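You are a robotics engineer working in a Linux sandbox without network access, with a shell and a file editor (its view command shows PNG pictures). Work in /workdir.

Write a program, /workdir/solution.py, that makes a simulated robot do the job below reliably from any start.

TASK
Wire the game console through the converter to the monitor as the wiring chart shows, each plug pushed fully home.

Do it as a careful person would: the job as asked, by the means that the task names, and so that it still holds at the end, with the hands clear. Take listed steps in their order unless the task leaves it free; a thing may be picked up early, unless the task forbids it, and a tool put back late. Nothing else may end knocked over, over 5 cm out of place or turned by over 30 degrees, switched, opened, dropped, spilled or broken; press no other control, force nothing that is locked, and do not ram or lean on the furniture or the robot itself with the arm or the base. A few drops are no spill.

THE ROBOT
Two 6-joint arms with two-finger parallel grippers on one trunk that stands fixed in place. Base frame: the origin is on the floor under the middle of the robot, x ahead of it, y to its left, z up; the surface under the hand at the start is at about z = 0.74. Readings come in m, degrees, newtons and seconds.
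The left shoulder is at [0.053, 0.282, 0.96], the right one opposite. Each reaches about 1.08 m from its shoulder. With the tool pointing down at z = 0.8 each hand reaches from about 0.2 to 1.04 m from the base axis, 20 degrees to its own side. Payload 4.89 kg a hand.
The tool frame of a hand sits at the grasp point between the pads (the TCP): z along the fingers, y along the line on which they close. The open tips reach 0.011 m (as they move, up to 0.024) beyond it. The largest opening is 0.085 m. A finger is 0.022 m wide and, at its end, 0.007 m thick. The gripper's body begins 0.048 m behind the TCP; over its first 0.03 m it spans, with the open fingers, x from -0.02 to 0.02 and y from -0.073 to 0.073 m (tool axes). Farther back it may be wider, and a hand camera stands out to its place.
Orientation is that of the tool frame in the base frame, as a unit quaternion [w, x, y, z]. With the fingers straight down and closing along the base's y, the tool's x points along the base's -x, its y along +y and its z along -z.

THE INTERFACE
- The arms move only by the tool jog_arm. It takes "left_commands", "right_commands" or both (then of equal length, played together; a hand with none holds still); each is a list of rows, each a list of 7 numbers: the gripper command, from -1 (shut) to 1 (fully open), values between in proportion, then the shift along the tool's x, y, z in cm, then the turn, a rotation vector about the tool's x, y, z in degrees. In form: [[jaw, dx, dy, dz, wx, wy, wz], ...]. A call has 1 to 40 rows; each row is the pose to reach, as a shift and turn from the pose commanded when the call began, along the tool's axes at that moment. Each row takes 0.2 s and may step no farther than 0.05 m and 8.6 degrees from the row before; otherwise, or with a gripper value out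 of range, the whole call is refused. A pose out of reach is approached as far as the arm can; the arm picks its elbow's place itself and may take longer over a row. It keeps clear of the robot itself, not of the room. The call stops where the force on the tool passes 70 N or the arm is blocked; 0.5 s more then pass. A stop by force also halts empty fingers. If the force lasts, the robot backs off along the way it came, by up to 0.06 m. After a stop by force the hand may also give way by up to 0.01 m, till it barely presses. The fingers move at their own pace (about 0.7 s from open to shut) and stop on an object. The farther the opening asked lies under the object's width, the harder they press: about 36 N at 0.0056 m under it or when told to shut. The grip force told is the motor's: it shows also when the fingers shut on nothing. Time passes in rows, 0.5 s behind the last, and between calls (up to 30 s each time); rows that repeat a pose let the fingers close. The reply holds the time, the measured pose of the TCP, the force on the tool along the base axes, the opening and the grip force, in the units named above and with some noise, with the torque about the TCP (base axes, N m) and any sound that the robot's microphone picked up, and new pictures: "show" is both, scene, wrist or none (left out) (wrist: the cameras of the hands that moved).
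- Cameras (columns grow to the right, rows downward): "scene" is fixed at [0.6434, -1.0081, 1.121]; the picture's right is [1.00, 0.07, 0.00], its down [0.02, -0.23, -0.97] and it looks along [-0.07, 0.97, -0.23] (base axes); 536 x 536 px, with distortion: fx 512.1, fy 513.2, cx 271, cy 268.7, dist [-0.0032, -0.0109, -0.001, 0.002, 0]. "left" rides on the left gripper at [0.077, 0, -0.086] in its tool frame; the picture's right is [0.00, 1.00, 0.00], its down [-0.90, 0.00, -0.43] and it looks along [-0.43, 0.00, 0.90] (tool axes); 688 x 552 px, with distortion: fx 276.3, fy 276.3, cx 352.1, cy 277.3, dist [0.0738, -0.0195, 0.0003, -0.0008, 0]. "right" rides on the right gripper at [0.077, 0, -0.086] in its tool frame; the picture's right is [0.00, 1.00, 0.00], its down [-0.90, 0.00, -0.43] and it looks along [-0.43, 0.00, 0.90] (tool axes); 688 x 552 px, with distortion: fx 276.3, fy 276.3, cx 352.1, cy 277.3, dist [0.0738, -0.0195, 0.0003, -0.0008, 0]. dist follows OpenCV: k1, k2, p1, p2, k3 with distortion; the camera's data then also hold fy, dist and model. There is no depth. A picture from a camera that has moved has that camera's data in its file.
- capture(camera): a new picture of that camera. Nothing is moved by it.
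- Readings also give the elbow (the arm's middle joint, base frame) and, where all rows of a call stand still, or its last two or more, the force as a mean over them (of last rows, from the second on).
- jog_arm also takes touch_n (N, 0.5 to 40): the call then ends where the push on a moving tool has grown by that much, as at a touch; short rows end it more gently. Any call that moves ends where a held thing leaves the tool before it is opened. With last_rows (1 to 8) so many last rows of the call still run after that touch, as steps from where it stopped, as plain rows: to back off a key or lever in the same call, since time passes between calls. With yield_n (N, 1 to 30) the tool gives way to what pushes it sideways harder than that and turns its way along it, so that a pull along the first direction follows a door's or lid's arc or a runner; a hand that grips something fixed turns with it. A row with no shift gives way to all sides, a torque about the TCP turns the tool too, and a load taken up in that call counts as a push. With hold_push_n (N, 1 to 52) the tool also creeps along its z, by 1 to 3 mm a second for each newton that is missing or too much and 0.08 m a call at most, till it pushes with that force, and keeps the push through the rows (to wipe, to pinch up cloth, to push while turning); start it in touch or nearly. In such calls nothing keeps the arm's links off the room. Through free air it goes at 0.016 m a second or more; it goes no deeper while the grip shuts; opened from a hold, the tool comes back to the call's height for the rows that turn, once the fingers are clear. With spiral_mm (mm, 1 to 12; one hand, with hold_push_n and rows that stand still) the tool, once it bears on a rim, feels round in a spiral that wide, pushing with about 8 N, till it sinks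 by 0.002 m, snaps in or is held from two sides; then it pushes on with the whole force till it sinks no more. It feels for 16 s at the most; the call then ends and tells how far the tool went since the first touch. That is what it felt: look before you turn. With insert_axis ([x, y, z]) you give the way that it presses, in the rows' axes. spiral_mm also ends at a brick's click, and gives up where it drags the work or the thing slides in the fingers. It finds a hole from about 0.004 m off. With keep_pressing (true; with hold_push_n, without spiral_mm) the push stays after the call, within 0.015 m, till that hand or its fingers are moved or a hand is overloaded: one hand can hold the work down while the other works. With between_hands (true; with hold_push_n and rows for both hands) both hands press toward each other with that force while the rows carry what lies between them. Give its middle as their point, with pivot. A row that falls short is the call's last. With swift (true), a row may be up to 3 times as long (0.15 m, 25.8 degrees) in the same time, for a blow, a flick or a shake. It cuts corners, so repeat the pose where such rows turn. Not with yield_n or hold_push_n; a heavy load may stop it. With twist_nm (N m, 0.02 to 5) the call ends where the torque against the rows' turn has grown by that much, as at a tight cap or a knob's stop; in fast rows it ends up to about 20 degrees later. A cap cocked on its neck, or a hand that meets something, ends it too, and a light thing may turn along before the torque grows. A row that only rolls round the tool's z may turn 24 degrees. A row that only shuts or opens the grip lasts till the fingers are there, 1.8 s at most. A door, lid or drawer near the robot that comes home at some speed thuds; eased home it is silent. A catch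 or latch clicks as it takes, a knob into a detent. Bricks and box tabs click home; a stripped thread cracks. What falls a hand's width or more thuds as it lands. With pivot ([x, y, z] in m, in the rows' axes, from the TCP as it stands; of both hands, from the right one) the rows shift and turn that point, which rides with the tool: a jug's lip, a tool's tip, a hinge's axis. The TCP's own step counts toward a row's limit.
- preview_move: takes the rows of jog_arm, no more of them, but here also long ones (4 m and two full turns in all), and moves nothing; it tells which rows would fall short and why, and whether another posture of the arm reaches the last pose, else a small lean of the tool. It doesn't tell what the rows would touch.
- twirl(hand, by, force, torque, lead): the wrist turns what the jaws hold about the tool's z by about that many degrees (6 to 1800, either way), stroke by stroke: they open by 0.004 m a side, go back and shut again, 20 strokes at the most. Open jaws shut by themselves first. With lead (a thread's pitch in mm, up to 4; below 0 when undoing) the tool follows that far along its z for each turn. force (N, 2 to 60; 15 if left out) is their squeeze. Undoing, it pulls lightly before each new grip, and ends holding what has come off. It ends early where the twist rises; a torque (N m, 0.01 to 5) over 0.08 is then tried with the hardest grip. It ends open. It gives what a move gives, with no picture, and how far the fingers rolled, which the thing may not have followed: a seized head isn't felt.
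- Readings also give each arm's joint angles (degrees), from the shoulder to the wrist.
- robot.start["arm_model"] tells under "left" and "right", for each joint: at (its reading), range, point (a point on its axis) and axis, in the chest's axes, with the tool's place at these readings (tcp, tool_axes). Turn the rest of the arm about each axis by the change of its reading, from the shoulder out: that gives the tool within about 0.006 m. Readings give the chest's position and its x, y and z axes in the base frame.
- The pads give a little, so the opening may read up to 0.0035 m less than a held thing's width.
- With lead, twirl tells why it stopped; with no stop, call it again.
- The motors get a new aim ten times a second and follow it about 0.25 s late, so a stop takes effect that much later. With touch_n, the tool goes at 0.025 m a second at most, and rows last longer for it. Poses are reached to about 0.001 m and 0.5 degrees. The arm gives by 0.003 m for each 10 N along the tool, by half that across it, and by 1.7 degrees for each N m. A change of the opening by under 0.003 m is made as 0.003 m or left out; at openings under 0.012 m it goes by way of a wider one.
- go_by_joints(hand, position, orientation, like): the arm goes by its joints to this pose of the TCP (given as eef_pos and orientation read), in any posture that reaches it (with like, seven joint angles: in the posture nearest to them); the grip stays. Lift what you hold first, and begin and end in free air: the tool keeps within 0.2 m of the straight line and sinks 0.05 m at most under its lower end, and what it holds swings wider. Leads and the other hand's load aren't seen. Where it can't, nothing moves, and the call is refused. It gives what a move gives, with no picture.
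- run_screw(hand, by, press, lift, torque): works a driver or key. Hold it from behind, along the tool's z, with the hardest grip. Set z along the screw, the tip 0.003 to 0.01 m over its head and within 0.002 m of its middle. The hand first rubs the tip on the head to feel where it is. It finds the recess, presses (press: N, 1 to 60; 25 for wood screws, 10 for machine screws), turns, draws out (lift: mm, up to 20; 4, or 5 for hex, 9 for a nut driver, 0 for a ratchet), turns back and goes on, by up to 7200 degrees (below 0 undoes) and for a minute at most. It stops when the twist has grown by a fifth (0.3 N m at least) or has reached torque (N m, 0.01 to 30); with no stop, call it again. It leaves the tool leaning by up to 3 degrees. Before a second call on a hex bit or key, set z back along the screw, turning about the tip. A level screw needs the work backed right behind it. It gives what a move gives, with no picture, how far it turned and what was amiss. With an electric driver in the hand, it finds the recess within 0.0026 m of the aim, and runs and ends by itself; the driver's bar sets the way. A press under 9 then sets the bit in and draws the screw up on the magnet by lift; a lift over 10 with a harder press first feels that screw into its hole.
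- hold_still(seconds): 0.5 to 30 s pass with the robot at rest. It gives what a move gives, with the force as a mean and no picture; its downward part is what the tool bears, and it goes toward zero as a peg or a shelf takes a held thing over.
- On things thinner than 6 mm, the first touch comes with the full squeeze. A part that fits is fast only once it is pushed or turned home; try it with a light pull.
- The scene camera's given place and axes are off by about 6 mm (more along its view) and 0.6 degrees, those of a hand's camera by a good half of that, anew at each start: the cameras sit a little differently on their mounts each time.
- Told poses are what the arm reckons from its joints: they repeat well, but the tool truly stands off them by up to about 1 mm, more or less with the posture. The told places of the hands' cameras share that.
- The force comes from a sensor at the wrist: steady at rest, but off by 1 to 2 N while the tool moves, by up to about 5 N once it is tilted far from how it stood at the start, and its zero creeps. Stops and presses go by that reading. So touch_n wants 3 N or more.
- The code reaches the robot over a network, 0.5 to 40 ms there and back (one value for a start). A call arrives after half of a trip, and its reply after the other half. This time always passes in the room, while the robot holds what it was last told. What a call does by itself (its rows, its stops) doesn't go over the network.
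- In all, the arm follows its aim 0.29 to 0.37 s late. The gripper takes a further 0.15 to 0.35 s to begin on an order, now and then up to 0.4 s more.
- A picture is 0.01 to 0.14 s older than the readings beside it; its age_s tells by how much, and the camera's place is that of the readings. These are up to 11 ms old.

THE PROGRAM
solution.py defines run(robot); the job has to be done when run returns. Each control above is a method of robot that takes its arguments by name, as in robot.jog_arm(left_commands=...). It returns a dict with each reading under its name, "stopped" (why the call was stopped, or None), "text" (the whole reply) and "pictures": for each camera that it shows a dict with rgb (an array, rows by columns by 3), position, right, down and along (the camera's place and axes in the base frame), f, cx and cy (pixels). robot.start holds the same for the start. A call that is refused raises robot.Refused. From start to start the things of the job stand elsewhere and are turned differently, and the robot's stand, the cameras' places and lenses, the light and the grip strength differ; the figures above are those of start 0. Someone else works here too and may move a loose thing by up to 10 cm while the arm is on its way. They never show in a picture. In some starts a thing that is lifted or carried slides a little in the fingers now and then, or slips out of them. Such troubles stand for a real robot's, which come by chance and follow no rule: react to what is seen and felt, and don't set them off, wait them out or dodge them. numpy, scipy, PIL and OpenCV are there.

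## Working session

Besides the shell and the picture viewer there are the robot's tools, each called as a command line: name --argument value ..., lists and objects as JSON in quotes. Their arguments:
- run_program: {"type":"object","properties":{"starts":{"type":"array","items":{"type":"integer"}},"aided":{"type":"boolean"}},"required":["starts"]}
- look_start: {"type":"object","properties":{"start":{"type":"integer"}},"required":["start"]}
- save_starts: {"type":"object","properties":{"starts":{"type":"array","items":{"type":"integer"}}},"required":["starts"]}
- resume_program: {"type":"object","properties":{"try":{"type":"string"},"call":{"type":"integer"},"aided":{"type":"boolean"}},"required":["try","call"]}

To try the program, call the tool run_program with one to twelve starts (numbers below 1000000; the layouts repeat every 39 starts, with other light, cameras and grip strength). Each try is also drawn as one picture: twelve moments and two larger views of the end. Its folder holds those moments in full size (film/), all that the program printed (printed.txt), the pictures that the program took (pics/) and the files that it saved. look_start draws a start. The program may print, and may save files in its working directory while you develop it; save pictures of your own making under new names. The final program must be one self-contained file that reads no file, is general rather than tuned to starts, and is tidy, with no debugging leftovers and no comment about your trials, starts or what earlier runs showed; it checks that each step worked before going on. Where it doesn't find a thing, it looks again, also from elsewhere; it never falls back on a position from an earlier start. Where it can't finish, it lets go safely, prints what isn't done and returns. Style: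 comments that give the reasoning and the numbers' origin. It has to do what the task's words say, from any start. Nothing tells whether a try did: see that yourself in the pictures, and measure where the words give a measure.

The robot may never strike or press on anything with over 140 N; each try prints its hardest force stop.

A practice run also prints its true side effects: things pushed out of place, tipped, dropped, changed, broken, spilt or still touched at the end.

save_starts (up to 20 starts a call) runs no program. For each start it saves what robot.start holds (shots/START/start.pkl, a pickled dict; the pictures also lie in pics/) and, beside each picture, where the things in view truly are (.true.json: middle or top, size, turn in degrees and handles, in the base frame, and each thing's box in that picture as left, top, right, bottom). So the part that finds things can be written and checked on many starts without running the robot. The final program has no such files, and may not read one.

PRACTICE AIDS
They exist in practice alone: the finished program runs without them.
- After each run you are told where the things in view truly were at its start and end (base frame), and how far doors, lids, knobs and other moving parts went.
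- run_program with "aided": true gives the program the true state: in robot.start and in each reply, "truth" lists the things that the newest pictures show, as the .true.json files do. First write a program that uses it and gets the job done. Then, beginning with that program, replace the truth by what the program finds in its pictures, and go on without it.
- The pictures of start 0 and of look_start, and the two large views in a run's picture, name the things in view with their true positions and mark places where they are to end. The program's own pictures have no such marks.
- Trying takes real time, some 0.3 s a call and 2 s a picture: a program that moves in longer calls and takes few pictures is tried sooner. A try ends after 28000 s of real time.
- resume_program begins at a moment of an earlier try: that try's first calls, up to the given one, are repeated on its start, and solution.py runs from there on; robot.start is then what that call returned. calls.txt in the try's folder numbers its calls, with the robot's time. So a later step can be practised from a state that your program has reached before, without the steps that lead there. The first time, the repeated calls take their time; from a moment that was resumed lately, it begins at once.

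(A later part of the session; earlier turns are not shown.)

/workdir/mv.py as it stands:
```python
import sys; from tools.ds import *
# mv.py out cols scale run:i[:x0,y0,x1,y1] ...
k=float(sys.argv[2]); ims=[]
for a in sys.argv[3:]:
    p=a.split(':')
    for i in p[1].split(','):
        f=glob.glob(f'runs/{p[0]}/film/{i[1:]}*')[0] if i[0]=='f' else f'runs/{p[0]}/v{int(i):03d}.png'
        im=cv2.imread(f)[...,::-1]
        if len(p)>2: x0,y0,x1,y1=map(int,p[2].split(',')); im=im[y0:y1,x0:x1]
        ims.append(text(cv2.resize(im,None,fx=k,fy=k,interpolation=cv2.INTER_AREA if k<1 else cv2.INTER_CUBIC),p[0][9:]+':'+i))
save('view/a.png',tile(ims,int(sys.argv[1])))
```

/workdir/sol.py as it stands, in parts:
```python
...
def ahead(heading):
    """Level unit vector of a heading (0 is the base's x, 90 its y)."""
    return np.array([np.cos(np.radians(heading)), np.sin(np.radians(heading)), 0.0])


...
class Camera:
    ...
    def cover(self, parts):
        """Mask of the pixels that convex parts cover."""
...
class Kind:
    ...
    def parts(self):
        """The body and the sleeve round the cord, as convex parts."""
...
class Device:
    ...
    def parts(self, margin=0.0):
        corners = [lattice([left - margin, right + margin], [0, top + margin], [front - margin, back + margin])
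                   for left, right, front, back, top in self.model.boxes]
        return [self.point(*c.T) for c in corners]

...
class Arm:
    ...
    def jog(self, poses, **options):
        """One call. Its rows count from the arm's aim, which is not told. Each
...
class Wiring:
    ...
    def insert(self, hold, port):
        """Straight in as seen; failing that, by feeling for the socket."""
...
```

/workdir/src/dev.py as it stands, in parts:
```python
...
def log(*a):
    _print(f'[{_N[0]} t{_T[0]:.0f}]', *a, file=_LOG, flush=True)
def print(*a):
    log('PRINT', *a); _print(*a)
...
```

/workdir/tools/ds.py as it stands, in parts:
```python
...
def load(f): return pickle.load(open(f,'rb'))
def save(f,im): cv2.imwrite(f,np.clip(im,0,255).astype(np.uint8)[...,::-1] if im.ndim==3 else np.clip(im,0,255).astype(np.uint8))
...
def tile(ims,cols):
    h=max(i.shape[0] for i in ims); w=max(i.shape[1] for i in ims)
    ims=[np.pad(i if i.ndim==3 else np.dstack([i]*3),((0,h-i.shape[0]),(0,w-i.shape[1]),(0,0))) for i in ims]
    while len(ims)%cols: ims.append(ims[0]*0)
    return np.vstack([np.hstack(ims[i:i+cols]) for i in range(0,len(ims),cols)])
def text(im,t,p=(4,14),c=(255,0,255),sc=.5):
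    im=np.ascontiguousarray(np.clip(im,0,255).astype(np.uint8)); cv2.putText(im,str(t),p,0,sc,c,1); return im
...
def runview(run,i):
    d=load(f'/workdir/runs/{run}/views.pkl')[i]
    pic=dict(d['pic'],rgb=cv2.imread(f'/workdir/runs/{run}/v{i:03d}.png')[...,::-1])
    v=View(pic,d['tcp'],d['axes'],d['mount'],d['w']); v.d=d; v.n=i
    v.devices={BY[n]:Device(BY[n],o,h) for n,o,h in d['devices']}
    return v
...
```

View /workdir/view/a.png

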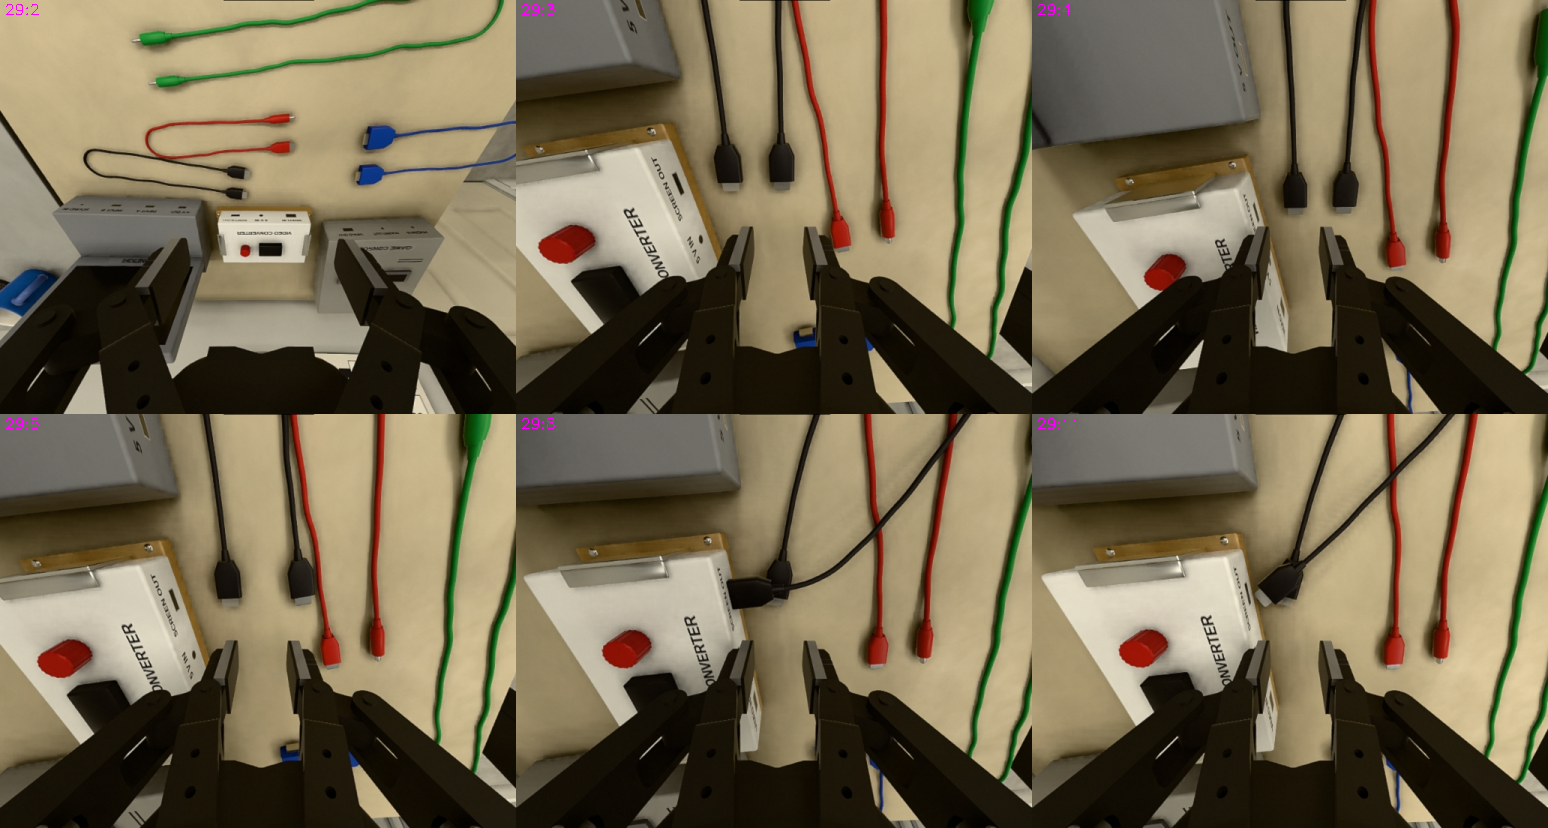

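```bash
cd /workdir; python mv.py 3 0.75 011_start29:36,37,44 011_start20:2,3,4; grep -v " jog " runs/011_start20/log.txt | grep -E "PRINT|VIEW|drag|press|pick|landing" | cut -c1-120 | tr '\n' ';' | sed -E 's/ t[0-9]+\]/]/g' | head -c 5000
```

```text
[3] VIEW 0 look_from;[11] VIEW 1 look_from;[13] VIEW 2 look_from;[15] VIEW 3 inspect;[15] landing  -> (-15.00 0.00 31.00);[18] pick  -> (<screen [707.8, -93.3] h145 s0.94> H(screen l0 [-15.2, -0.0, 19.4]));[20] VIEW 4 aim_at;[22] press_home  -> True;[27] VIEW 5 inspect;[29] VIEW 6 inspect;[34] drag_clear  -> <screen [713.8, -70.1] h110 s0.90>;[37] VIEW 7 inspect;[39] VIEW 8 inspect;[44] drag_clear  -> <screen [712.3, -72.0] h112 s0.93>;[47] VIEW 9 inspect;[49] VIEW 10 inspect;[54] drag_clear  -> <screen [710.5, -73.2] h114 s0.92>;[54] PRINT monitor INPUT B: the plug lies too near a device;[57] VIEW 11 inspect;[62] drag_clear  -> <screen [721.0, -61.4] h104 s0.73>;[65] VIEW 12 inspect;[67] VIEW 13 inspect;[72] drag_clear  -> <screen [721.1, -61.4] h94 s0.76>;[75] VIEW 14 inspect;[77] VIEW 15 inspect;[82] drag_clear  -> <screen [721.6, -62.3] h91 s0.77>;[82] PRINT monitor INPUT B: the plug lies too near a device;[85] VIEW 16 inspect;[90] drag_clear  -> <screen [749.7, -76.3] h88 s0.78>;[93] VIEW 17 inspect;[95] VIEW 18 inspect;[100] drag_clear  -> <screen [750.8, -76.7] h87 s0.76>;[103] VIEW 19 inspect;[105] VIEW 20 inspect;[105] landing  -> (-15.00 0.00 31.00);[108] pick  -> (<screen [753.4, -54.9] h82 s0.93> H(screen l20 [-14.6, 0.0, 28.6]));[110] VIEW 21 aim_at;[112] press_home  -> True;[117] VIEW 22 inspect;[117] landing  -> (-15.00 0.00 21.30);[120] pick  -> (<round power [556.7, -114.1] h137 s0.94> H(round power l0 [-14.4, 0.0, 19.2]));[122] VIEW 23 aim_at;[124] press_home  -> True;[128] VIEW 24 inspect;[130] VIEW 25 inspect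;[135] VIEW 26 inspect;[135] landing  -> (-15.00 0.00 27.00);[138] pick  -> (<flat power [581.1, -43.5] h159 s0.94> H(flat power l0 [-14.6, -0.0, 20.3]));[141] VIEW 27 aim_at;[143] press_home  -> True;[148] VIEW 28 inspect;[148] landing  -> (-15.00 0.00 44.00);[151] pick  -> (<video [561.0, -46.5] h-46 s0.94> H(video l0 [-15.2, -0.0, 16.6]));[153] VIEW 29 aim_at;[155] press_home  -> True;[160] VIEW 30 inspect;[160] landing  -> (21.50 0 0.00);[165] pick  -> (<video [606.8, -1.4] h-45 s0.87> H(video l0 [-15.1, 0.0, 17.1]));[167] VIEW 31 aim_at;[169] press_home  -> True;[174] VIEW 32 inspect;[174] PRINT monitor SOUND IN: the plug is no longer there;[176] VIEW 33 look_from;[178] VIEW 34 inspect;[178] PRINT monitor SOUND IN: the plug is no longer there;[180] VIEW 35 look_from;[182] VIEW 36 inspect;[182] PRINT monitor SOUND IN: the plug is no longer there;[184] VIEW 37 look_from;[186] VIEW 38 inspect;[186] PRINT monitor SOUND IN: the plug is no longer there;[188] VIEW 39 look_from;[190] VIEW 40 inspect;[190] landing  -> (-15.00 0.00 21.30);[193] pick  -> (<sound [513.8, -123.9] h-46 s0.89> H(sound l0 [-15.0, -0.0, 20.2]));[195] VIEW 41 aim_at;[197] press_home  -> True;[202] VIEW 42 look_from;[204] VIEW 43 look_from;[207] VIEW 44 look_from;[209] VIEW 45 look_from;
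```

View /workdir/view/a.png

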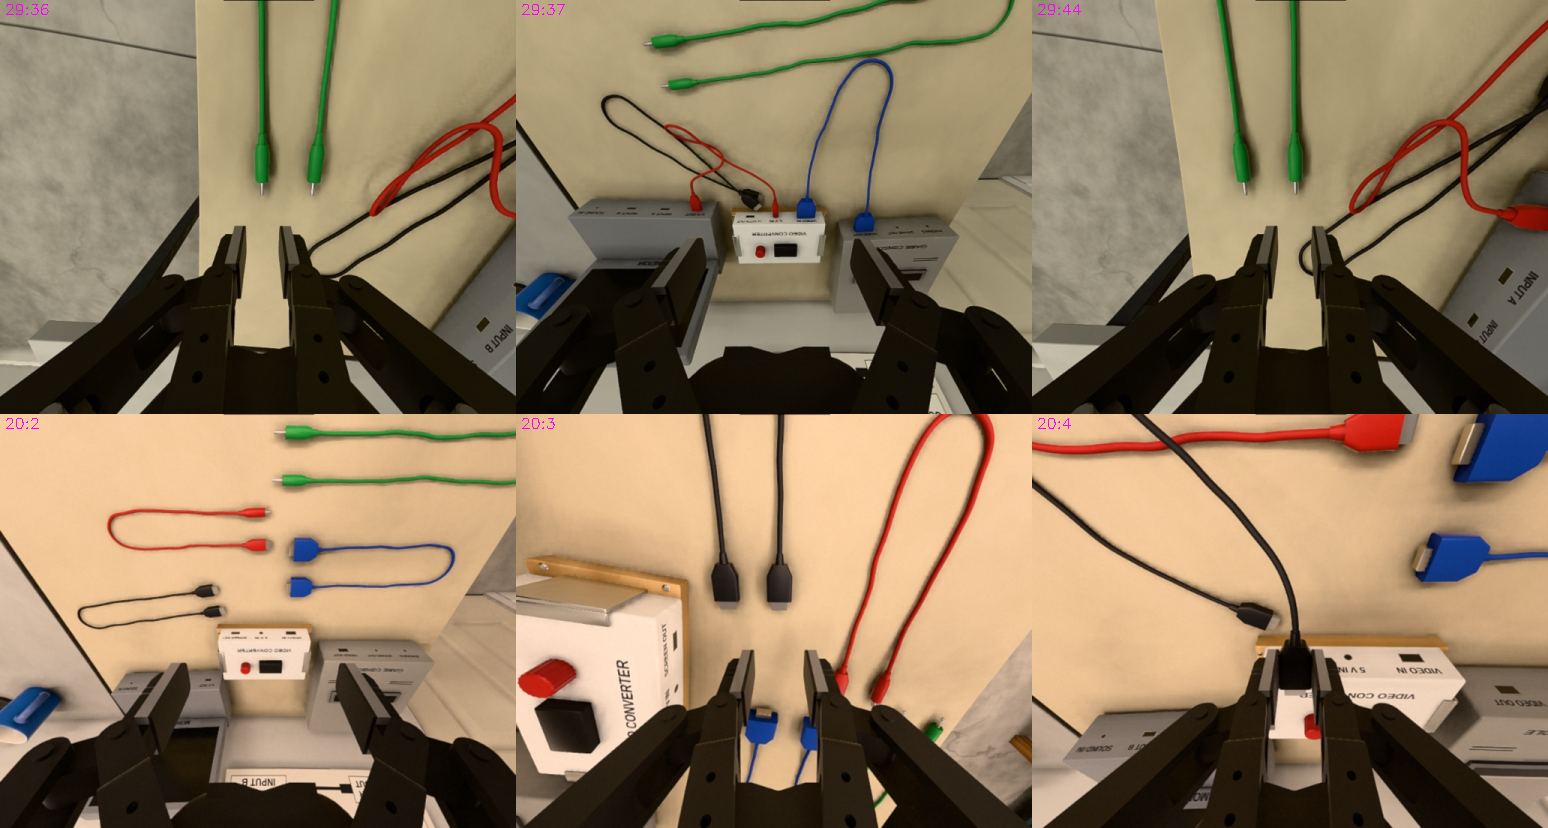

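```bash
cd /workdir; cat > tools/t16.py <<'E'
from ds import *
ims=[]
for run,i in (('011_start29',36),('011_start29',3),('011_start29',5),('011_start20',32)):
    v=runview(run,i)
    hid=v.cover([p for d in v.devices.values() for p in d.parts(2)])>0
    im=v.rgb.copy(); im[hid]=im[hid]*.5+[100,0,100]
    ims.append(cv2.resize(text(im,f'{run}:{i}'),None,fx=.55,fy=.55))
save('view/a.png',tile(ims,4))
E
python tools/t16.py
```

```text
(no output)
```

View /workdir/view/a.png

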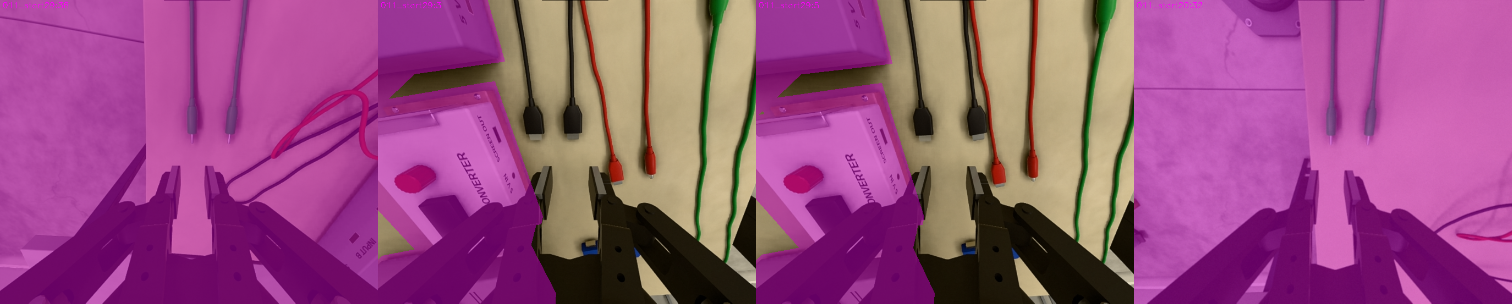

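```bash
cd /workdir; ./lg 011_start20 29 34 130 | grep -v note_; echo; ./lg 011_start20 148 156 130 | grep -v note_;  ./lg 011_start20 200 210 130 | grep -v note_; python mv.py 3 0.75 011_start20:6,20,29,30,31,45
```

```text
[29] VIEW 6 inspect
[29] inspect -> (<screen [738,-45.3] h110 s0.90> view6)
[30] r 12 P[741,-62,817.4] h45.1 l10.0 F [0,-0,0.1] w 0.0 
[31] r 2 P[741,-62,787.4] h45.1 l10.0 F [0,0,0.3] w 0.0 
[32] r 8 T5 P[741,-62,776.1] h45.1 l9.9 F [0,-0,1.2] w 0.0 TOUCH
[33] r 10 {'hold_push_n': 7.0} P[711,-92,765.3] h45.1 l10.0 F [-0,0,4.2] w 0.0 
[34] r 2 P[712,-90,802.6] h45.1 l9.9 F [0,0,-0.2] w 0.0 
[34] drag_clear -> <screen [713,-70.1] h110 s0.90>

[148] VIEW 28 inspect
[148] inspect -> (<video [561,-46.5] h-46 s0.94> view28)
[148] plan -> H(video l0 [-15,0,16.7])
[148] landing -> (-15.00 0.00 44.00)
[149] l 5 P[550,-36,779.6] h-45.8 l0.1 F [-0,-0,0.6] w 43.5 
[150] l 5 T8 P[550,-35,764.3] h-45.8 l0.2 F [-0,-0,0.9] w 43.5 
[151] l 1 P[550,-35,764.2] h-45.8 l-0.2 F [0,-0,0.7] w 34.0 
[151] pick -> (<video [561,-46.5] h-46 s0.94> H(video l0 [-15,-0,16.6]))
[152] l 17 T7 P[631,28,836.1] h44.5 l12.3 F [-1,1,0.2] w 34.0 
[153] VIEW 29 aim_at
[153] offset ( view29 video arr) -> (0.65 0.11)
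[153] refit <converter [697,23.5] h44.9 s0.94 v0.75> -> True <converter [696,23.8] h44.3 s0.95 v0.40>
[153] aim_at -> P[650,49,790.9] h44.3 l0.0
[154] l 4 P[641,40,790.9] h44.0 l-0.3 F [0,0,-0.1] w 34.0 
[155] l 15 T24 P[650,48,791.0] h44.3 l-1.0 F [-21,2,3.0] w 34.0 {'heard': 'snap'}
[155] press_home -> True
[156] l 2 P[650,48,790.9] h44.4 l-0.5 F [-9,0,1.2] w 34.0 
[200] l 4 P[560,200,852.2] h44.2 l-0.3 F [0,-0,0.4] w 21.1 
[201] l 3 P[537,166,870.3] h44.4 l9.9 F [0,0,0.8] w 85.3 
[202] VIEW 42 look_from
[202] refit <console [577,204.6] h44.4 s0.95 v0.64> -> True <console [577,204.7] h44.5 s0.95 v0.98>
[202] offset ( view42 sound arr) -> (0.88 -0.06)
[202] offset ( view42 video arr) -> (0.93 0.63)
[203] l 6 P[658,-14,869.0] h44.5 l9.9 F [0,0,1.4] w 85.3 
[204] VIEW 43 look_from
[204] refit <converter [696,23.8] h44.3 s0.95 v0.40> -> True <converter [696,23.5] h44.9 s0.95 v0.99>
[204] offset ( view43 video arr) -> (0.04 2.42)
[204] offset ( view43 screen arr) -> (0.89 0.53)
[204] offset ( view43 round power arr) -> (0.87 -0.50)
[205] l 20 P[327,530,1140.5] h22.8 l-0.1 F [-0,0,-0.1] w 85.3 
[206] r 20 P[905,-68,868.3] h48.0 l10.0 F [-0,-0,-0.9] w 85.3 
[207] VIEW 44 look_from
[207] refit <monitor [942,-27.0] h47.8 s0.97 v0.74> -> True <monitor [943,-26.9] h47.6 s0.97 v0.91>
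[207] offset ( view44 flat power arr) -> (0.94 0.20)
[207] offset ( view44 screen arr) -> (0.73 1.20)
[208] r 10 P[561,-111,1008.4] h44.6 l20.0 F [1,0,-0.5] w 85.3 
[209] VIEW 45 look_from
```

View /workdir/view/a.png

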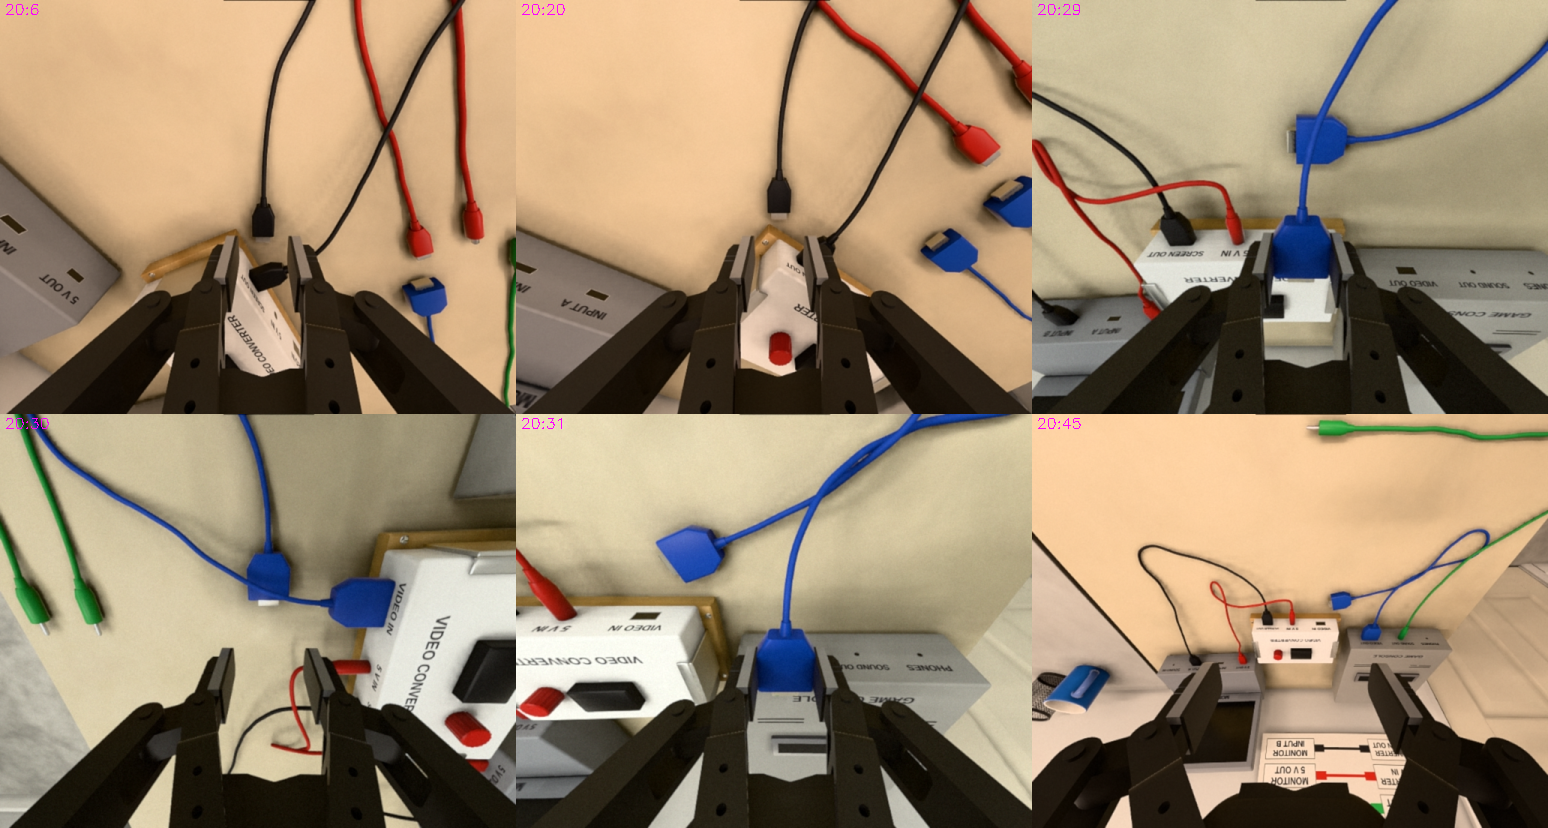

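```bash
cd /workdir; ./lg 011_start20 161 166 130 | grep -v note_; echo; grep -v " jog " runs/011_start0/log.txt | grep -E "PRINT|VIEW|drag|press" | cut -c1-90 | sed -E 's/ t[0-9]+\]/]/g; s/VIEW //; s/look_from/L/; s/inspect/I/; s/aim_at/A/; s/press_home  -> True/OK/' | tr '\n' ';'; echo; grep -n "TOUCH\|changed by\|passed\|blocked" runs/011_start0/log.txt | cut -c1-140 | head -20
```

```text
[161] l 4 P[622,-16,780.4] h-44.9 l0.2 F [-0,0,0.7] w 0.0 
[162] l 6 T8 P[622,-16,764.0] h-44.9 l0.2 F [-0,-0,0.7] w 0.0 
[163] l 1 P[622,-17,764.0] h-44.9 l-0.3 F [-0,-0,0.6] w 42.4 
[164] l 7 P[596,9,764.6] h-44.9 l-0.3 F [-0,-0,0.7] w 42.4 {'heard': 'pop'}
[165] l 1 P[596,9,764.7] h-44.9 l-0.3 F [-0,-0,0.4] w 34.0 
[165] pick -> (<video [606,-1.4] h-45 s0.87> H(video l0 [-15,0,17.1]))
[166] l 17 T7 P[586,134,836.7] h44.2 l12.1 F [-0,1,0.1] w 34.0 

[3] 0 L;[5] 1 L;[7] 2 I;[14] 3 A;[16] OK;[21] 4 I;[23] 5 I;[28] 6 A;[30] OK;[35] 7 I;[40] 8 A;[42] OK;[46] 9 I;[48] 10 I;[53] 11 A;[55] OK;[59] 12 I;[67] PRINT converter VIDEO IN: the carry was held up;[69] 13 I;[71] 14 I;[79] PRINT converter VIDEO IN: the carry was held up;[81] 15 I;[89] PRINT converter VIDEO IN: the carry was held up;[91] 16 I;[99] PRINT converter VIDEO IN: the carry was held up;[101] 17 I;[106] 18 A;[108] OK;[112] 19 I;[117] 20 A;[119] OK;[124] 21 I;[126] 22 I;[133] PRINT console SOUND OUT: the fingers did not close on the plug;[135] 23 I;[137] 24 I;[144] PRINT console SOUND OUT: the fingers did not close on the plug;[146] 25 I;[148] 26 I;[155] PRINT console SOUND OUT: the fingers did not close on the plug;[157] 27 L;[159] 28 L;[161] 29 L;[163] 30 L;[165] 31 L;[167] 32 L;[169] 33 L;[171] 34 I;[171] PRINT console SOUND OUT: the plug is no longer there;[173] 35 L;[175] 36 L;[177] 37 L;[179] 38 L;
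83:[42 t111]   jog r 17 {'touch_n': 24.0} P[690.7, 9.1, 793.5] h44.6 l-1.2 F [-2.1, -0.2, 0.2] w 11.7 the force on the tool changed by as mu
110:[55 t147]   jog r 16 {'touch_n': 24.0} P[804.1, -77.0, 794.5] h38.3 l-1.0 F [-1.8, 0.6, 0.1] w 16.8 the force on the tool changed by as 
126:[63 t172]   jog r 21 {'touch_n': 7.0} P[614.9, 31.9, 838.0] h31.8 l10.8 F [0.8, 1.6, -0.2] w 33.9 the force on the tool changed by as mu
149:[75 t209]   jog r 19 {'touch_n': 7.0} P[623.1, 31.3, 838.9] h40.2 l11.5 F [0.4, 3.6, -1.4] w 33.9 the force on the tool changed by as mu
168:[85 t240]   jog r 19 {'touch_n': 7.0} P[625.3, 31.6, 838.8] h40.8 l11.8 F [1.0, 3.8, -1.1] w 34.5 the force on the tool changed by as mu
187:[95 t272]   jog r 19 {'touch_n': 7.0} P[624.1, 30.6, 838.7] h40.9 l12.0 F [1.0, 4.4, -1.4] w 34.5 the force on the tool changed by as mu
213:[108 t309]   jog r 15 {'touch_n': 24.0} P[554.9, 109.6, 791.0] h49.8 l-0.9 F [-1.9, -0.4, 0.2] w 33.9 the force on the tool changed by a
```

```bash
cd /workdir; python - <<'E'
import sys; sys.path.insert(0,'tools')
from ds import *
TR=load('view/TR.pkl'); DEV=load('view/DEV.pkl')
print(type(TR), type(DEV)); k=list(TR)[0] if isinstance(TR,dict) else 0
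print(str(TR[k])[:1500]); print(str(DEV[k])[:400])
E
```

```text
<class 'dict'> <class 'dict'>
[{'name': 'video lead', 'centre': [0.488, 0.18, 0.743], 'corners': [[0.475, 0.063, 0.747], [0.538, 0.074, 0.747], [0.496, 0.274, 0.742], [0.45, 0.266, 0.742]], 'top_z': 0.747, 'box': [201, 80, 369, 167]}, {'name': 'video lead plug', 'centre': [0.479, 0.04, 0.747], 'size': [0.034, 0.015, 0.051], 'yaw': -171.0, 'tilt': 90, 'foot_top_z': [0.74, 0.755], 'box': [160, 95, 204, 132]}, {'name': 'video lead plug', 'centre': [0.542, 0.05, 0.747], 'size': [0.034, 0.015, 0.051], 'yaw': -171.0, 'tilt': 90, 'foot_top_z': [0.74, 0.755], 'box': [183, 151, 223, 182]}, {'name': 'sound lead', 'centre': [0.493, -0.089, 0.742], 'corners': [[0.353, 0.02, 0.742], [0.606, -0.236, 0.746], [0.648, -0.223, 0.746], [0.378, 0.048, 0.742]], 'top_z': 0.746, 'box': [12, -4, 176, 239]}, {'name': 'sound lead plug', 'centre': [0.614, -0.259, 0.746], 'size': [0.012, 0.012, 0.052], 'yaw': -162.0, 'tilt': 90, 'foot_top_z': [0.74, 0.752], 'box': [-2, 207, 16, 220]}, {'name': 'sound lead plug', 'centre': [0.655, -0.246, 0.746], 'size': [0.012, 0.012, 0.052], 'yaw': -162.0, 'tilt': 90, 'foot_top_z': [0.74, 0.752], 'box': [9, 235, 41, 247]}, {'name': 'power lead', 'centre': [0.688, -0.153, 0.742], 'corners': [[0.733, -0.225, 0.742], [0.757, -0.206, 0.742], [0.622, -0.064, 0.745], [0.604, -0.104, 0.746]], 'top_z': 0.746, 'box': [61, 210, 142, 299]}, {'name': 'power lead plug', 'centre': [0.584, -0.095, 0.746], 'size': [0.012, 0.012, 0.048], 'yaw': 65.0, 'tilt': 90, 'foot_top_z': [0.74, 0.752], 'box': [102, 179, 116, 2
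(array([697.18916053,  23.88147554, 740.        ]), np.float64(45.130702903240184), np.float64(0.9456886649131775), None, (array([519.99262138, 156.66130247, 740.        ]), 49.0))
```

```bash
cd /workdir; cat > tools/t17.py <<'E'
from ds import *
TR=load('view/TR.pkl'); DEV=load('view/DEV.pkl')
COL={'video':(0,80,255),'sound':(0,160,0),'power':(230,0,0),'screen':(0,0,0)}
ims=[]; k=.3
for s in range(39):
    o,h=DEV[s][0],DEV[s][1]; A=np.array([ahead(h-90),ahead(h)])
    L=lambda p:(np.array(p)[...,:3]*1000-o)@A.T
    px=lambda q:np.round(np.stack([(q[...,0]+420)*k,(150-q[...,1])*k],-1)*8).astype(np.int32)
    im=np.full((int(520*k),int(860*k),3),255,np.uint8)
    def box(c,col,t=1): cv2.polylines(im,[px(np.array(c,float))],True,col,t,cv2.LINE_AA,3)
    box([[-355,-305],[385,-305],[385,335],[-355,335]],(180,180,120)); box([[-85,0],[85,0],[85,100],[-85,100]],(100,100,100))
    for t in TR[s]:
        n=t['name']
        if n in('game console','console','monitor'):
            hd=t['yaw']+90; dep=125 if 'cons' in n else 75; w=100 if 'cons' in n else 114
            c=np.array(t['centre']); box([L(c+(a*w*ahead(hd-90)+b*dep*ahead(hd))/1000) for a,b in((-1,-1),(1,-1),(1,1),(-1,1))],(100,100,100))
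        elif n.endswith('plug'):
            c=np.array(t['centre']); d=ahead(t['yaw']+90)*.022; col=COL[n.split()[0]]
            cv2.line(im,px(L(c-d)),px(L(c+d)),col,max(2,int(t['size'][0]*1000*k)-1),cv2.LINE_AA,3)
        elif n.endswith('lead') and 'corners' in t: box(L(t['corners']),COL[n.split()[0]])
    ims.append(text(im,s))
save('view/a.png',tile(ims,6))
print({t['name'] for s in TR for t in TR[s]})
E
python tools/t17.py
```

```text
{'screen lead plug', 'game console', 'video lead', 'video lead plug', 'sound lead plug', 'sound lead', 'screen lead', 'power lead', 'light switch rocker', 'door lever', 'rig monitor', 'power lead plug'}
```

View /workdir/view/a.png

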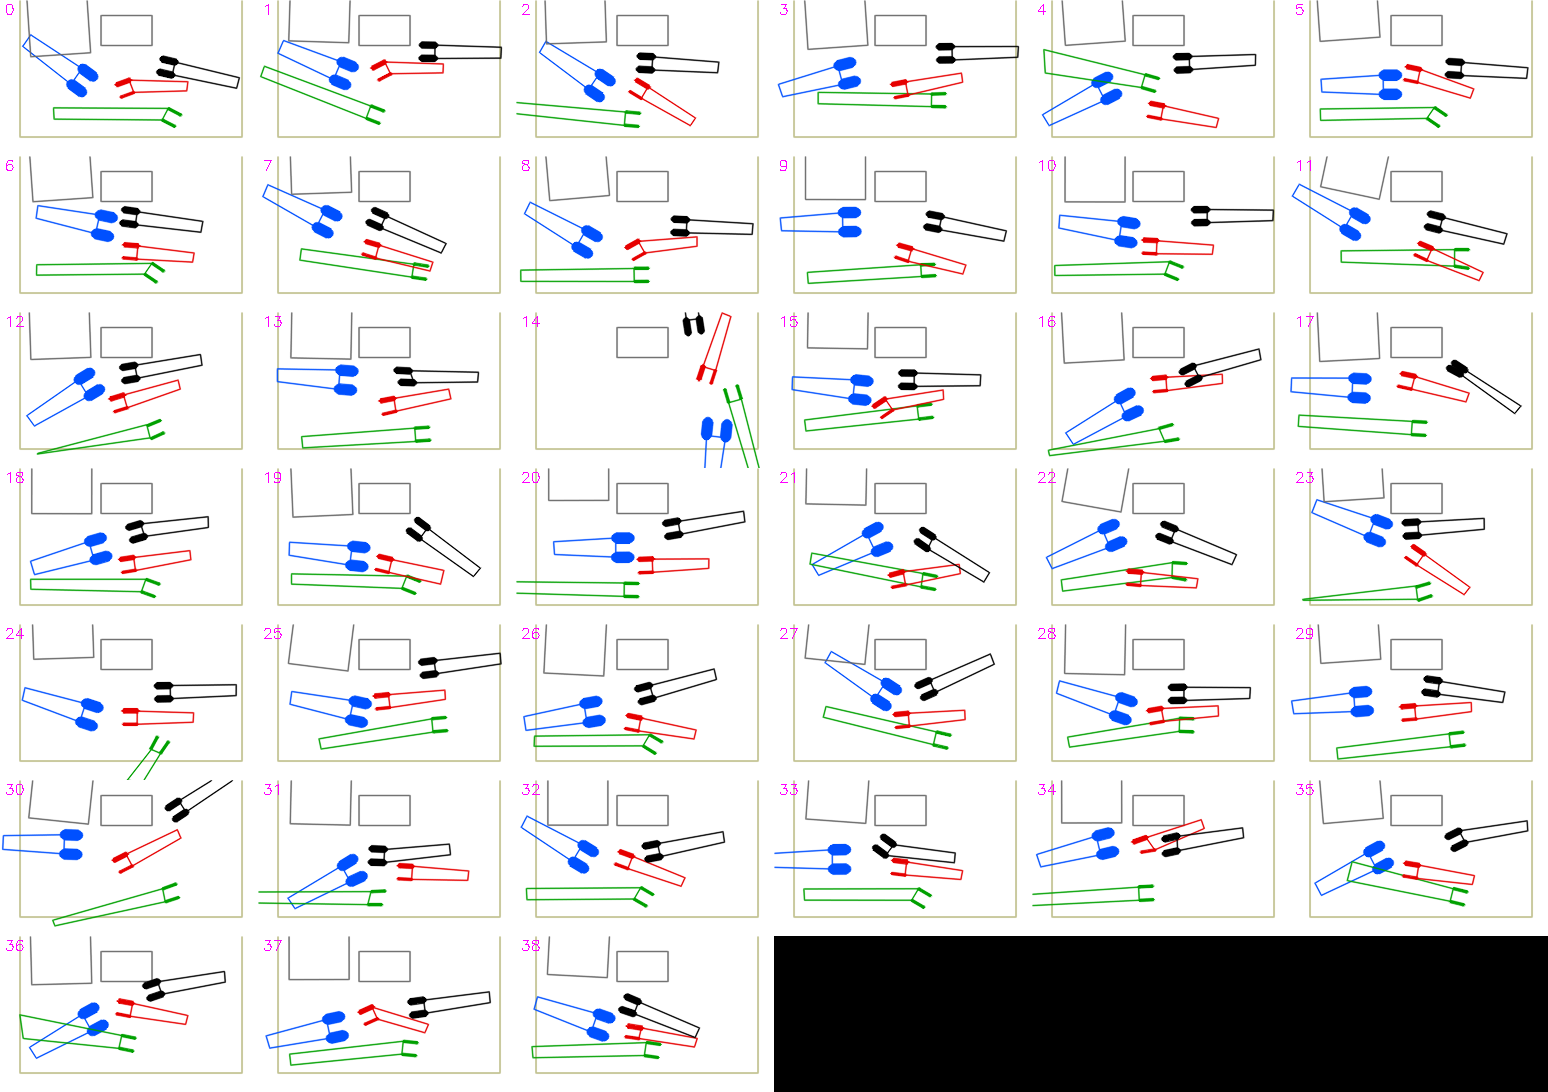

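```bash
cd /workdir; ./lg 011_start0 124 133 130 | grep -v note_; python mv.py 3 0.75 011_start0:1,17,18,22,24,29
```

```text
[124] VIEW 21 inspect
[125] r 7 P[647,-279,830.4] h-100.0 l-0.1 F [-0,0,0.9] w 21.3 
[126] VIEW 22 inspect
[126] inspect -> (<sound [651,-259.4] h-100 s0.85> view22)
[126] plan -> H(sound l0 [-15,0,19.8])
[126] landing -> (33.70 0 0.00)
[127] r 4 P[645,-292,781.4] h-100.0 l-0.1 F [-0,0,0.8] w 0.0 
[128] r 5 T8 P[645,-292,764.9] h-100.0 l-0.1 F [-0,0,0.7] w 0.0 
[129] r 1 P[645,-292,764.9] h-100.0 l-0.1 F [-0,0,0.8] w 18.9 
[130] r 9 P[653,-245,765.0] h-100.0 l-0.0 F [1,0,0.7] w 18.9 
[131] r 1 P[652,-244,765.2] h-100.0 l-0.0 F [1,0,0.5] w 3.6 
[132] r 1 P[653,-244,765.1] h-99.8 l-0.0 F [1,0,0.3] w 20.7 
[133] r 4 P[654,-241,823.0] h-100.0 l-0.0 F [-0,0,0.6] w 20.7 
[133] PRINT console SOUND OUT: the fingers did not close on the plug
[133] choose_plug ( console SOUND OUT) -> <sound [651,-259.4] h-100 s0.85>
```

View /workdir/view/a.png

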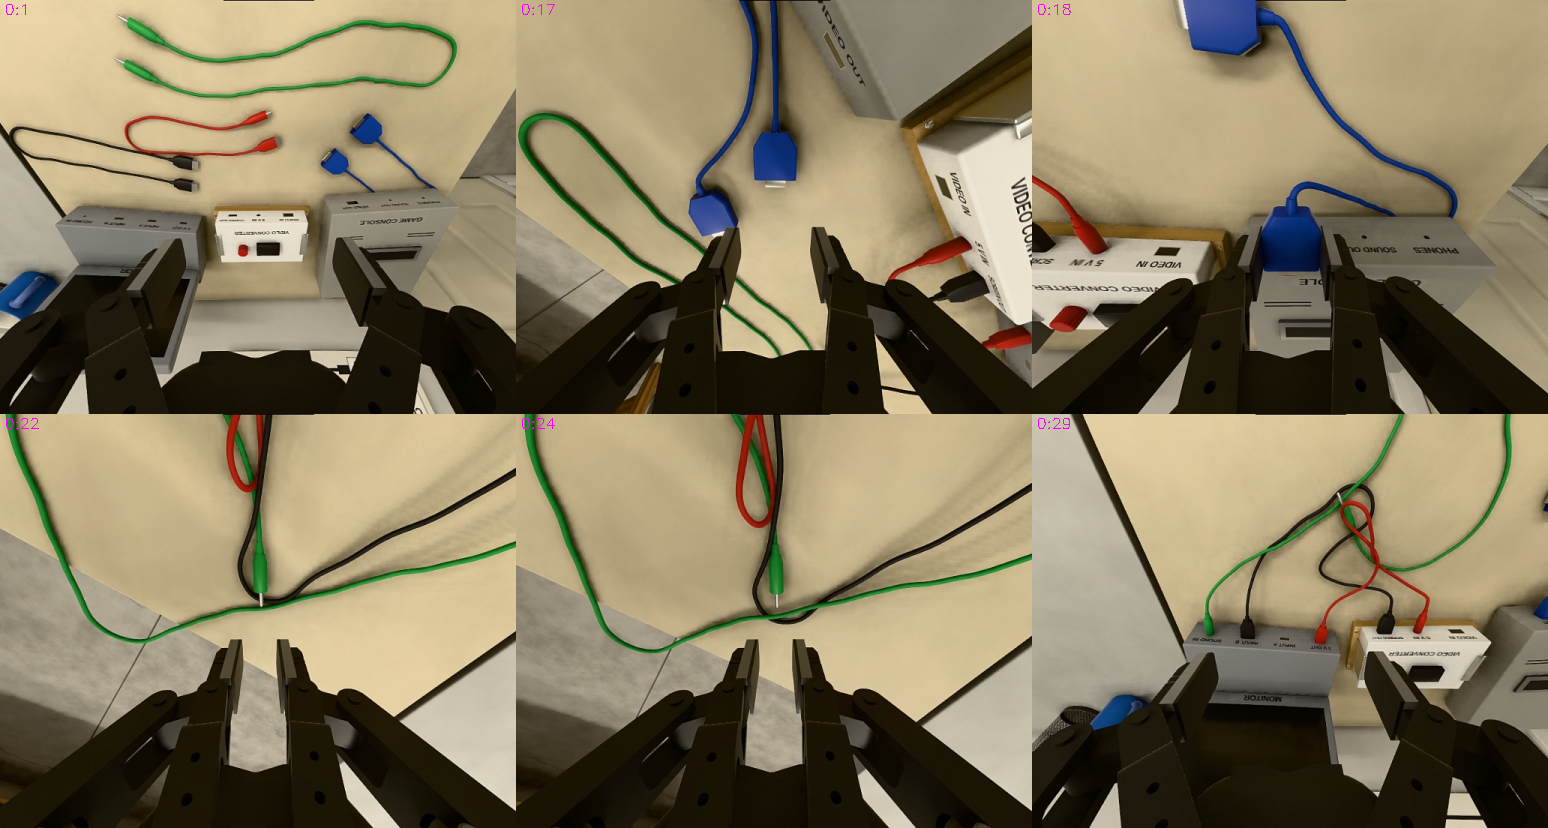

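```bash
cd /workdir; cat > sm <<'E'
#!/bin/bash
# sm RUN: one-line story of a run
grep -E "PRINT|VIEW|drag|press_home|pop|leant|blocked|passed|Trace" runs/$1/log.txt | sed -E "s/ t[0-9]+\]/]/g; s/VIEW /v/; s/ look_from/L/; s/ inspect/I/; s/ aim_at/A/; s/press_home  -> True/OK/; s/press_home  -> False/MISS/; s/PRINT //; s/ +jog.*('pop'|leant|blocked|passed).*/ \1!/; s/\] /]/" | cut -c1-70 | sed -E 's/^\[[0-9]+\](v[0-9]+[LA])$/\1/' | tr '\n' ' '; echo
E
chmod +x sm; ./sm 011_start3 | head -c 1800; echo; ./sm 011_start30 | head -c 1500; echo; ./lg 011_start14 44 52 170 | grep -v note_
```

```text
v0L v1L [7]v2I v3A [14]OK [19]v4I [21]v5I [26]drag_clear  -> <screen [774.1, -12.2] h86 s0.92> [29]v6I [31]v7I [36]drag_clear  -> <screen [774.5, -14.2] h87 s0.92> [39]v8I [41]v9I [46]drag_clear  -> <screen [776.3, -16.3] h86 s0.92> [46]monitor INPUT B: the plug lies too near a device [49]v10I [54]drag_clear  -> <screen [784.1, -18.5] h82 s0.92> [57]v11I [59]v12I [64]drag_clear  -> <screen [787.9, -20.1] h80 s0.91> [67]v13I [69]v14I [74]drag_clear  -> <screen [788.8, -21.4] h79 s0.91> [74]monitor INPUT B: the plug lies too near a device [77]v15I [81]passed! [82]drag_clear  -> <screen [789.3, -21.6] h79 s0.92> [85]v16I [87]v17I [92]drag_clear  -> <screen [789.7, -21.0] h79 s0.88> [95]v18I [97]v19I [102]drag_clear  -> <screen [825.9, -39.1] h60 s0.80> [102]monitor INPUT B: the plug lies too near a device [105]v20I [110]drag_clear  -> <screen [826.9, -40.2] h59 s0.81> [113]v21I [115]v22I [120]drag_clear  -> <screen [827.8, -41.1] h59 s0.80> [123]v23I [125]v24I [130]drag_clear  -> <screen [827.9, -41.4] h59 s0.81> [130]monitor INPUT B: the plug lies too near a device [133]v25I v26A [142]OK [147]v27I [149]v28I v29A [156]OK [161]v30I v31A [170]OK [174]v32I [176]v33I v34A [183]OK [187]v35I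 v36A [198]monitor SOUND IN: the plug has moved in the fingers [200]v37I [202]v38I [209]monitor SOUND IN: the fingers did not close on the plug v39L v40L v41L v42L v43L v44L v45L [225]v46I [232]monitor SOUND IN: the fingers did not close on the plug v47L v48L v49L v50L v51L v52L v53L [249]v54I v55A [260]monitor SOUND IN: the plug has moved in the fingers v56L v57L v58L v59L v60L v61L v62L [276]v63I [283]console SOUND OUT: the fingers did not close on the plug v64L v65L v66L v67L v68L v69L v70L [299]v71I [306]console SOUND OUT: the fingers did not close on the plug v72L v73L v74L v75L v76L v77
v0L v1L v2L v3L v4L v5L v6L v7L v8L v9L v10L v11L v12L v13L v14L v15L v16L [45]converter SCREEN OUT: no loose screen plug in sight v17L v18L v19L v20L v21L v22L v23L [60]converter SCREEN OUT: no loose screen plug in sight v24L v25L v26L v27L v28L v29L v30L [75]converter SCREEN OUT: no loose screen plug in sight v31L v32L v33L v34L v35L v36L v37L [90]converter SCREEN OUT: no loose screen plug in sight v38L v39L v40L v41L v42L v43L v44L [105]monitor INPUT B: no loose screen plug in sight v45L v46L v47L v48L v49L v50L v51L [120]monitor INPUT B: no loose screen plug in sight v52L v53L v54L v55L v56L v57L v58L [135]monitor INPUT B: no loose screen plug in sight v59L v60L v61L v62L v63L v64L v65L [150]monitor INPUT B: no loose screen plug in sight [152]v66I v67A [161]converter 5 V IN: the plug has moved in the fingers [163]v68I v69A [170]OK [175]v70I v71A [184]MISS v72A [190]MISS v73A [197]monitor 5 V OUT: the plug has moved in the fingers [199]v74I [199]monitor 5 V OUT: the plug is no longer there v75L v76L [205]v77I [205]monitor 5 V OUT: the plug is no longer there v78L v79L [211]v80I [211]monitor 5 V OUT: the plug is no longer there [213]v81I v82A [220]OK [225]v83I [227]v84I [232]drag_clear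  -> <video [468.6, -207.8] h-22 s0.86> [235]v85I v86A [242]OK [247]v87I [247]monitor SOUND IN: the plug is no longer there v88L [251]v89I [251]monitor SOUND IN: the plug is no longer there v90L [255]v91I [255]monitor SOUND IN: the plug is no longer there v92L [259]v93I [259]monitor SOUND IN: 
[44] l 1 P[712,-136,765.2] h110.9 l0.1 F [-0,-0,0.8] w 21.3 
[44] pick -> (<screen [706,-122.1] h111 s0.94> H(screen l0 [-14,0,19.7]))
[45] l 19 T7 P[664,-30,839.2] h-0.0 l11.8 F [0,-0,-0.7] w 20.8 
[46] VIEW 10 aim_at
[46] offset ( view10 screen arr) -> (0.56 -0.39)
[46] refit <converter [709,23.7] h-0.0 s0.96 v1.00> -> True <converter [709,23.7] h0.1 s0.96 v0.55>
[46] aim_at -> P[694,-30,794.0] h0.1 l0.0
[47] l 4 P[679,-29,793.7] h0.0 l-0.0 F [0,0,0.0] w 20.8 
[48] l 16 T24 P[696,-30,794.0] h-0.1 l-0.8 F [-17,0,3.9] w 20.8 {'heard': 'snap'}
[48] press_home -> True
[49] l 2 P[696,-30,793.8] h-0.1 l-0.3 F [-6,-0,1.8] w 20.8 
[50] l 1 P[696,-30,793.8] h-0.1 l-0.3 F [0,-0,0.3] w 30.7 
[51] l 4 P[695,-29,852.2] h-0.1 l-0.3 F [0,-0,-0.4] w 30.7 
[51] choose_plug ( monitor INPUT B) -> <screen [754,-122.7] h105 s0.91>
[52] l 16 P[749,-103,830.0] h104.9 l0.2 F [-0,-0,0.7] w 30.7 
```

```bash
cd /workdir; ./lg 011_start14 52 60 170 | grep -v note_; ./lg 011_start30 176 197 120 | grep -v note_; python mv.py 3 0.75 011_start30:0,3,5,71,72 011_start3:5
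```

```text
[52] l 16 P[749,-103,830.0] h104.9 l0.2 F [-0,-0,0.7] w 30.7 
[53] VIEW 11 inspect
[54] l 12 P[773,-111,830.8] h39.2 l0.1 F [0,-0,0.3] w 30.7 
[55] VIEW 12 inspect
[55] inspect -> (<screen [777,-108.5] h40 s0.90> view12)
[56] l 24 P[772,-110,967.4] h39.2 l0.1 F [0,-0,-0.3] w 85.3 
[56] plan -> H(screen l0 [-15,0,19.7])
[57] r 18 P[699,-184,903.3] h29.3 l5.9 F [-18,-6,10.5] w 30.7 
[58] r 4 P[699,-185,902.7] h29.1 l5.9 F [-18,-6,10.8] w 30.7 
[58] PRINT monitor INPUT B: cannot get above the plug
[58] choose_plug ( monitor INPUT B) -> <screen [777,-108.5] h40 s0.90>
[59] r 5 P[699,-185,902.6] h29.1 l5.9 F [-18,-6,10.6] w 30.7 
[60] r 4 P[699,-185,902.6] h29.1 l5.9 F [-18,-6,10.7] w 30.7 
[60] PRINT monitor INPUT B: cannot get above the plug
[60] choose_plug ( monitor INPUT B) -> <screen [777,-108.5] h40 s0.90>
[176] r 4 P[400,-315,781.4] h100.0 l-0.1 F [0,-0,0.0] w 0.0 
[177] r 5 T8 P[400,-315,765.4] h100.0 l-0.1 F [-0,-0,0.9] w 0.0 
[178] r 1 P[400,-315,765.4] h100.0 l-0.1 F [-0,-0,1.1] w 24.8 
[179] r 6 P[406,-354,765.5] h100.0 l-0.1 F [0,-0,0.1] w 24.8 
[180] r 1 P[406,-354,765.5] h100.0 l-0.1 F [0,-0,-0.1] w 16.8 
[180] pick -> (<flat power [404,-339.0] h100 s0.94> H(flat power l0 [-15,0,20.5]))
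[181] r 17 T7 P[595,-500,839.2] h1.3 l11.9 F [0,0,0.0] w 17.6 
[182] VIEW 71 aim_at
[182] offset ( view71 flat power arr) -> (0.54 -0.12)
[182] refit <monitor [643,-583.3] h1.1 s0.98 v1.00> -> True <monitor [643,-582.9] h1.0 s0.98 v0.77>
[182] aim_at -> P[626,-499,794.8] h1.0 l0.0
[183] r 4 P[612,-499,794.2] h0.9 l-0.1 F [0,-0,0.2] w 17.6 
[184] r 17 T24 P[630,-497,792.5] h0.9 l-0.8 F [-13,2,-0.7] w 17.2 
[184] press_home -> False
[185] r 9 P[605,-499,794.7] h0.9 l-0.1 F [0,-0,0.5] w 17.2 
[186] r 4 T7 P[596,-499,839.6] h0.9 l12.1 F [0,0,-0.9] w 17.2 
[187] VIEW 72 aim_at
[187] offset ( view72 flat power arr) -> (0.56 -2.16)
[187] refit <monitor [643,-582.9] h1.0 s0.98 v0.77> -> True <monitor [648,-578.6] h-1.4 s0.97 v0.75>
[187] aim_at -> P[634,-494,794.8] h-1.4 l0.0
[188] r 5 P[620,-493,794.6] h-1.4 l0.1 F [0,0,0.8] w 17.2 
[189] r 5 {'hold_push_n': 10,'spiral_mm': 5,'insert_axis': [-1,0,0.0]} P[633,-490,798.7] h-1.3 l-0.4 F [-7,2,-1.7] w 16.
[189] : [[1,0,0.0001],[0,1,0.0],[-0.0001,0,1.0]]
[190] r 8 T24 P[641,-490,799.2] h-1.5 l-0.6 F [-12,1,0.3] w 16.8 
[190] press_home -> False
[191] r 9 P[617,-491,800.7] h-1.5 l0.0 F [0,-0,0.0] w 16.8 
[192] r 4 T7 P[604,-493,839.8] h-1.2 l11.9 F [1,0,0.2] w 16.8 
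[193] VIEW 73 aim_at
[193] offset ( view73 flat power arr) -> (0.50 -4.31)
[194] r 20 T10 P[406,-353,790.6] h100.0 l0.2 F [1,-0,3.2] w 17.2 
[195] r 8 T6 P[407,-353,786.7] h100.0 l0.2 F [1,0,3.8] w 17.2 TOUCH
[196] r 1 P[407,-353,786.6] h100.0 l0.2 F [-0,-0,0.2] w 26.8 
[197] r 4 P[407,-356,843.5] h100.0 l0.2 F [0,-0,0.5] w 26.8 
[197] put_back -> None
[197] PRINT monitor 5 V OUT: the plug has moved in the fingers
[197] choose_plug ( monitor 5 V OUT) -> <flat power [404,-339.0] h100 s0.94>
```

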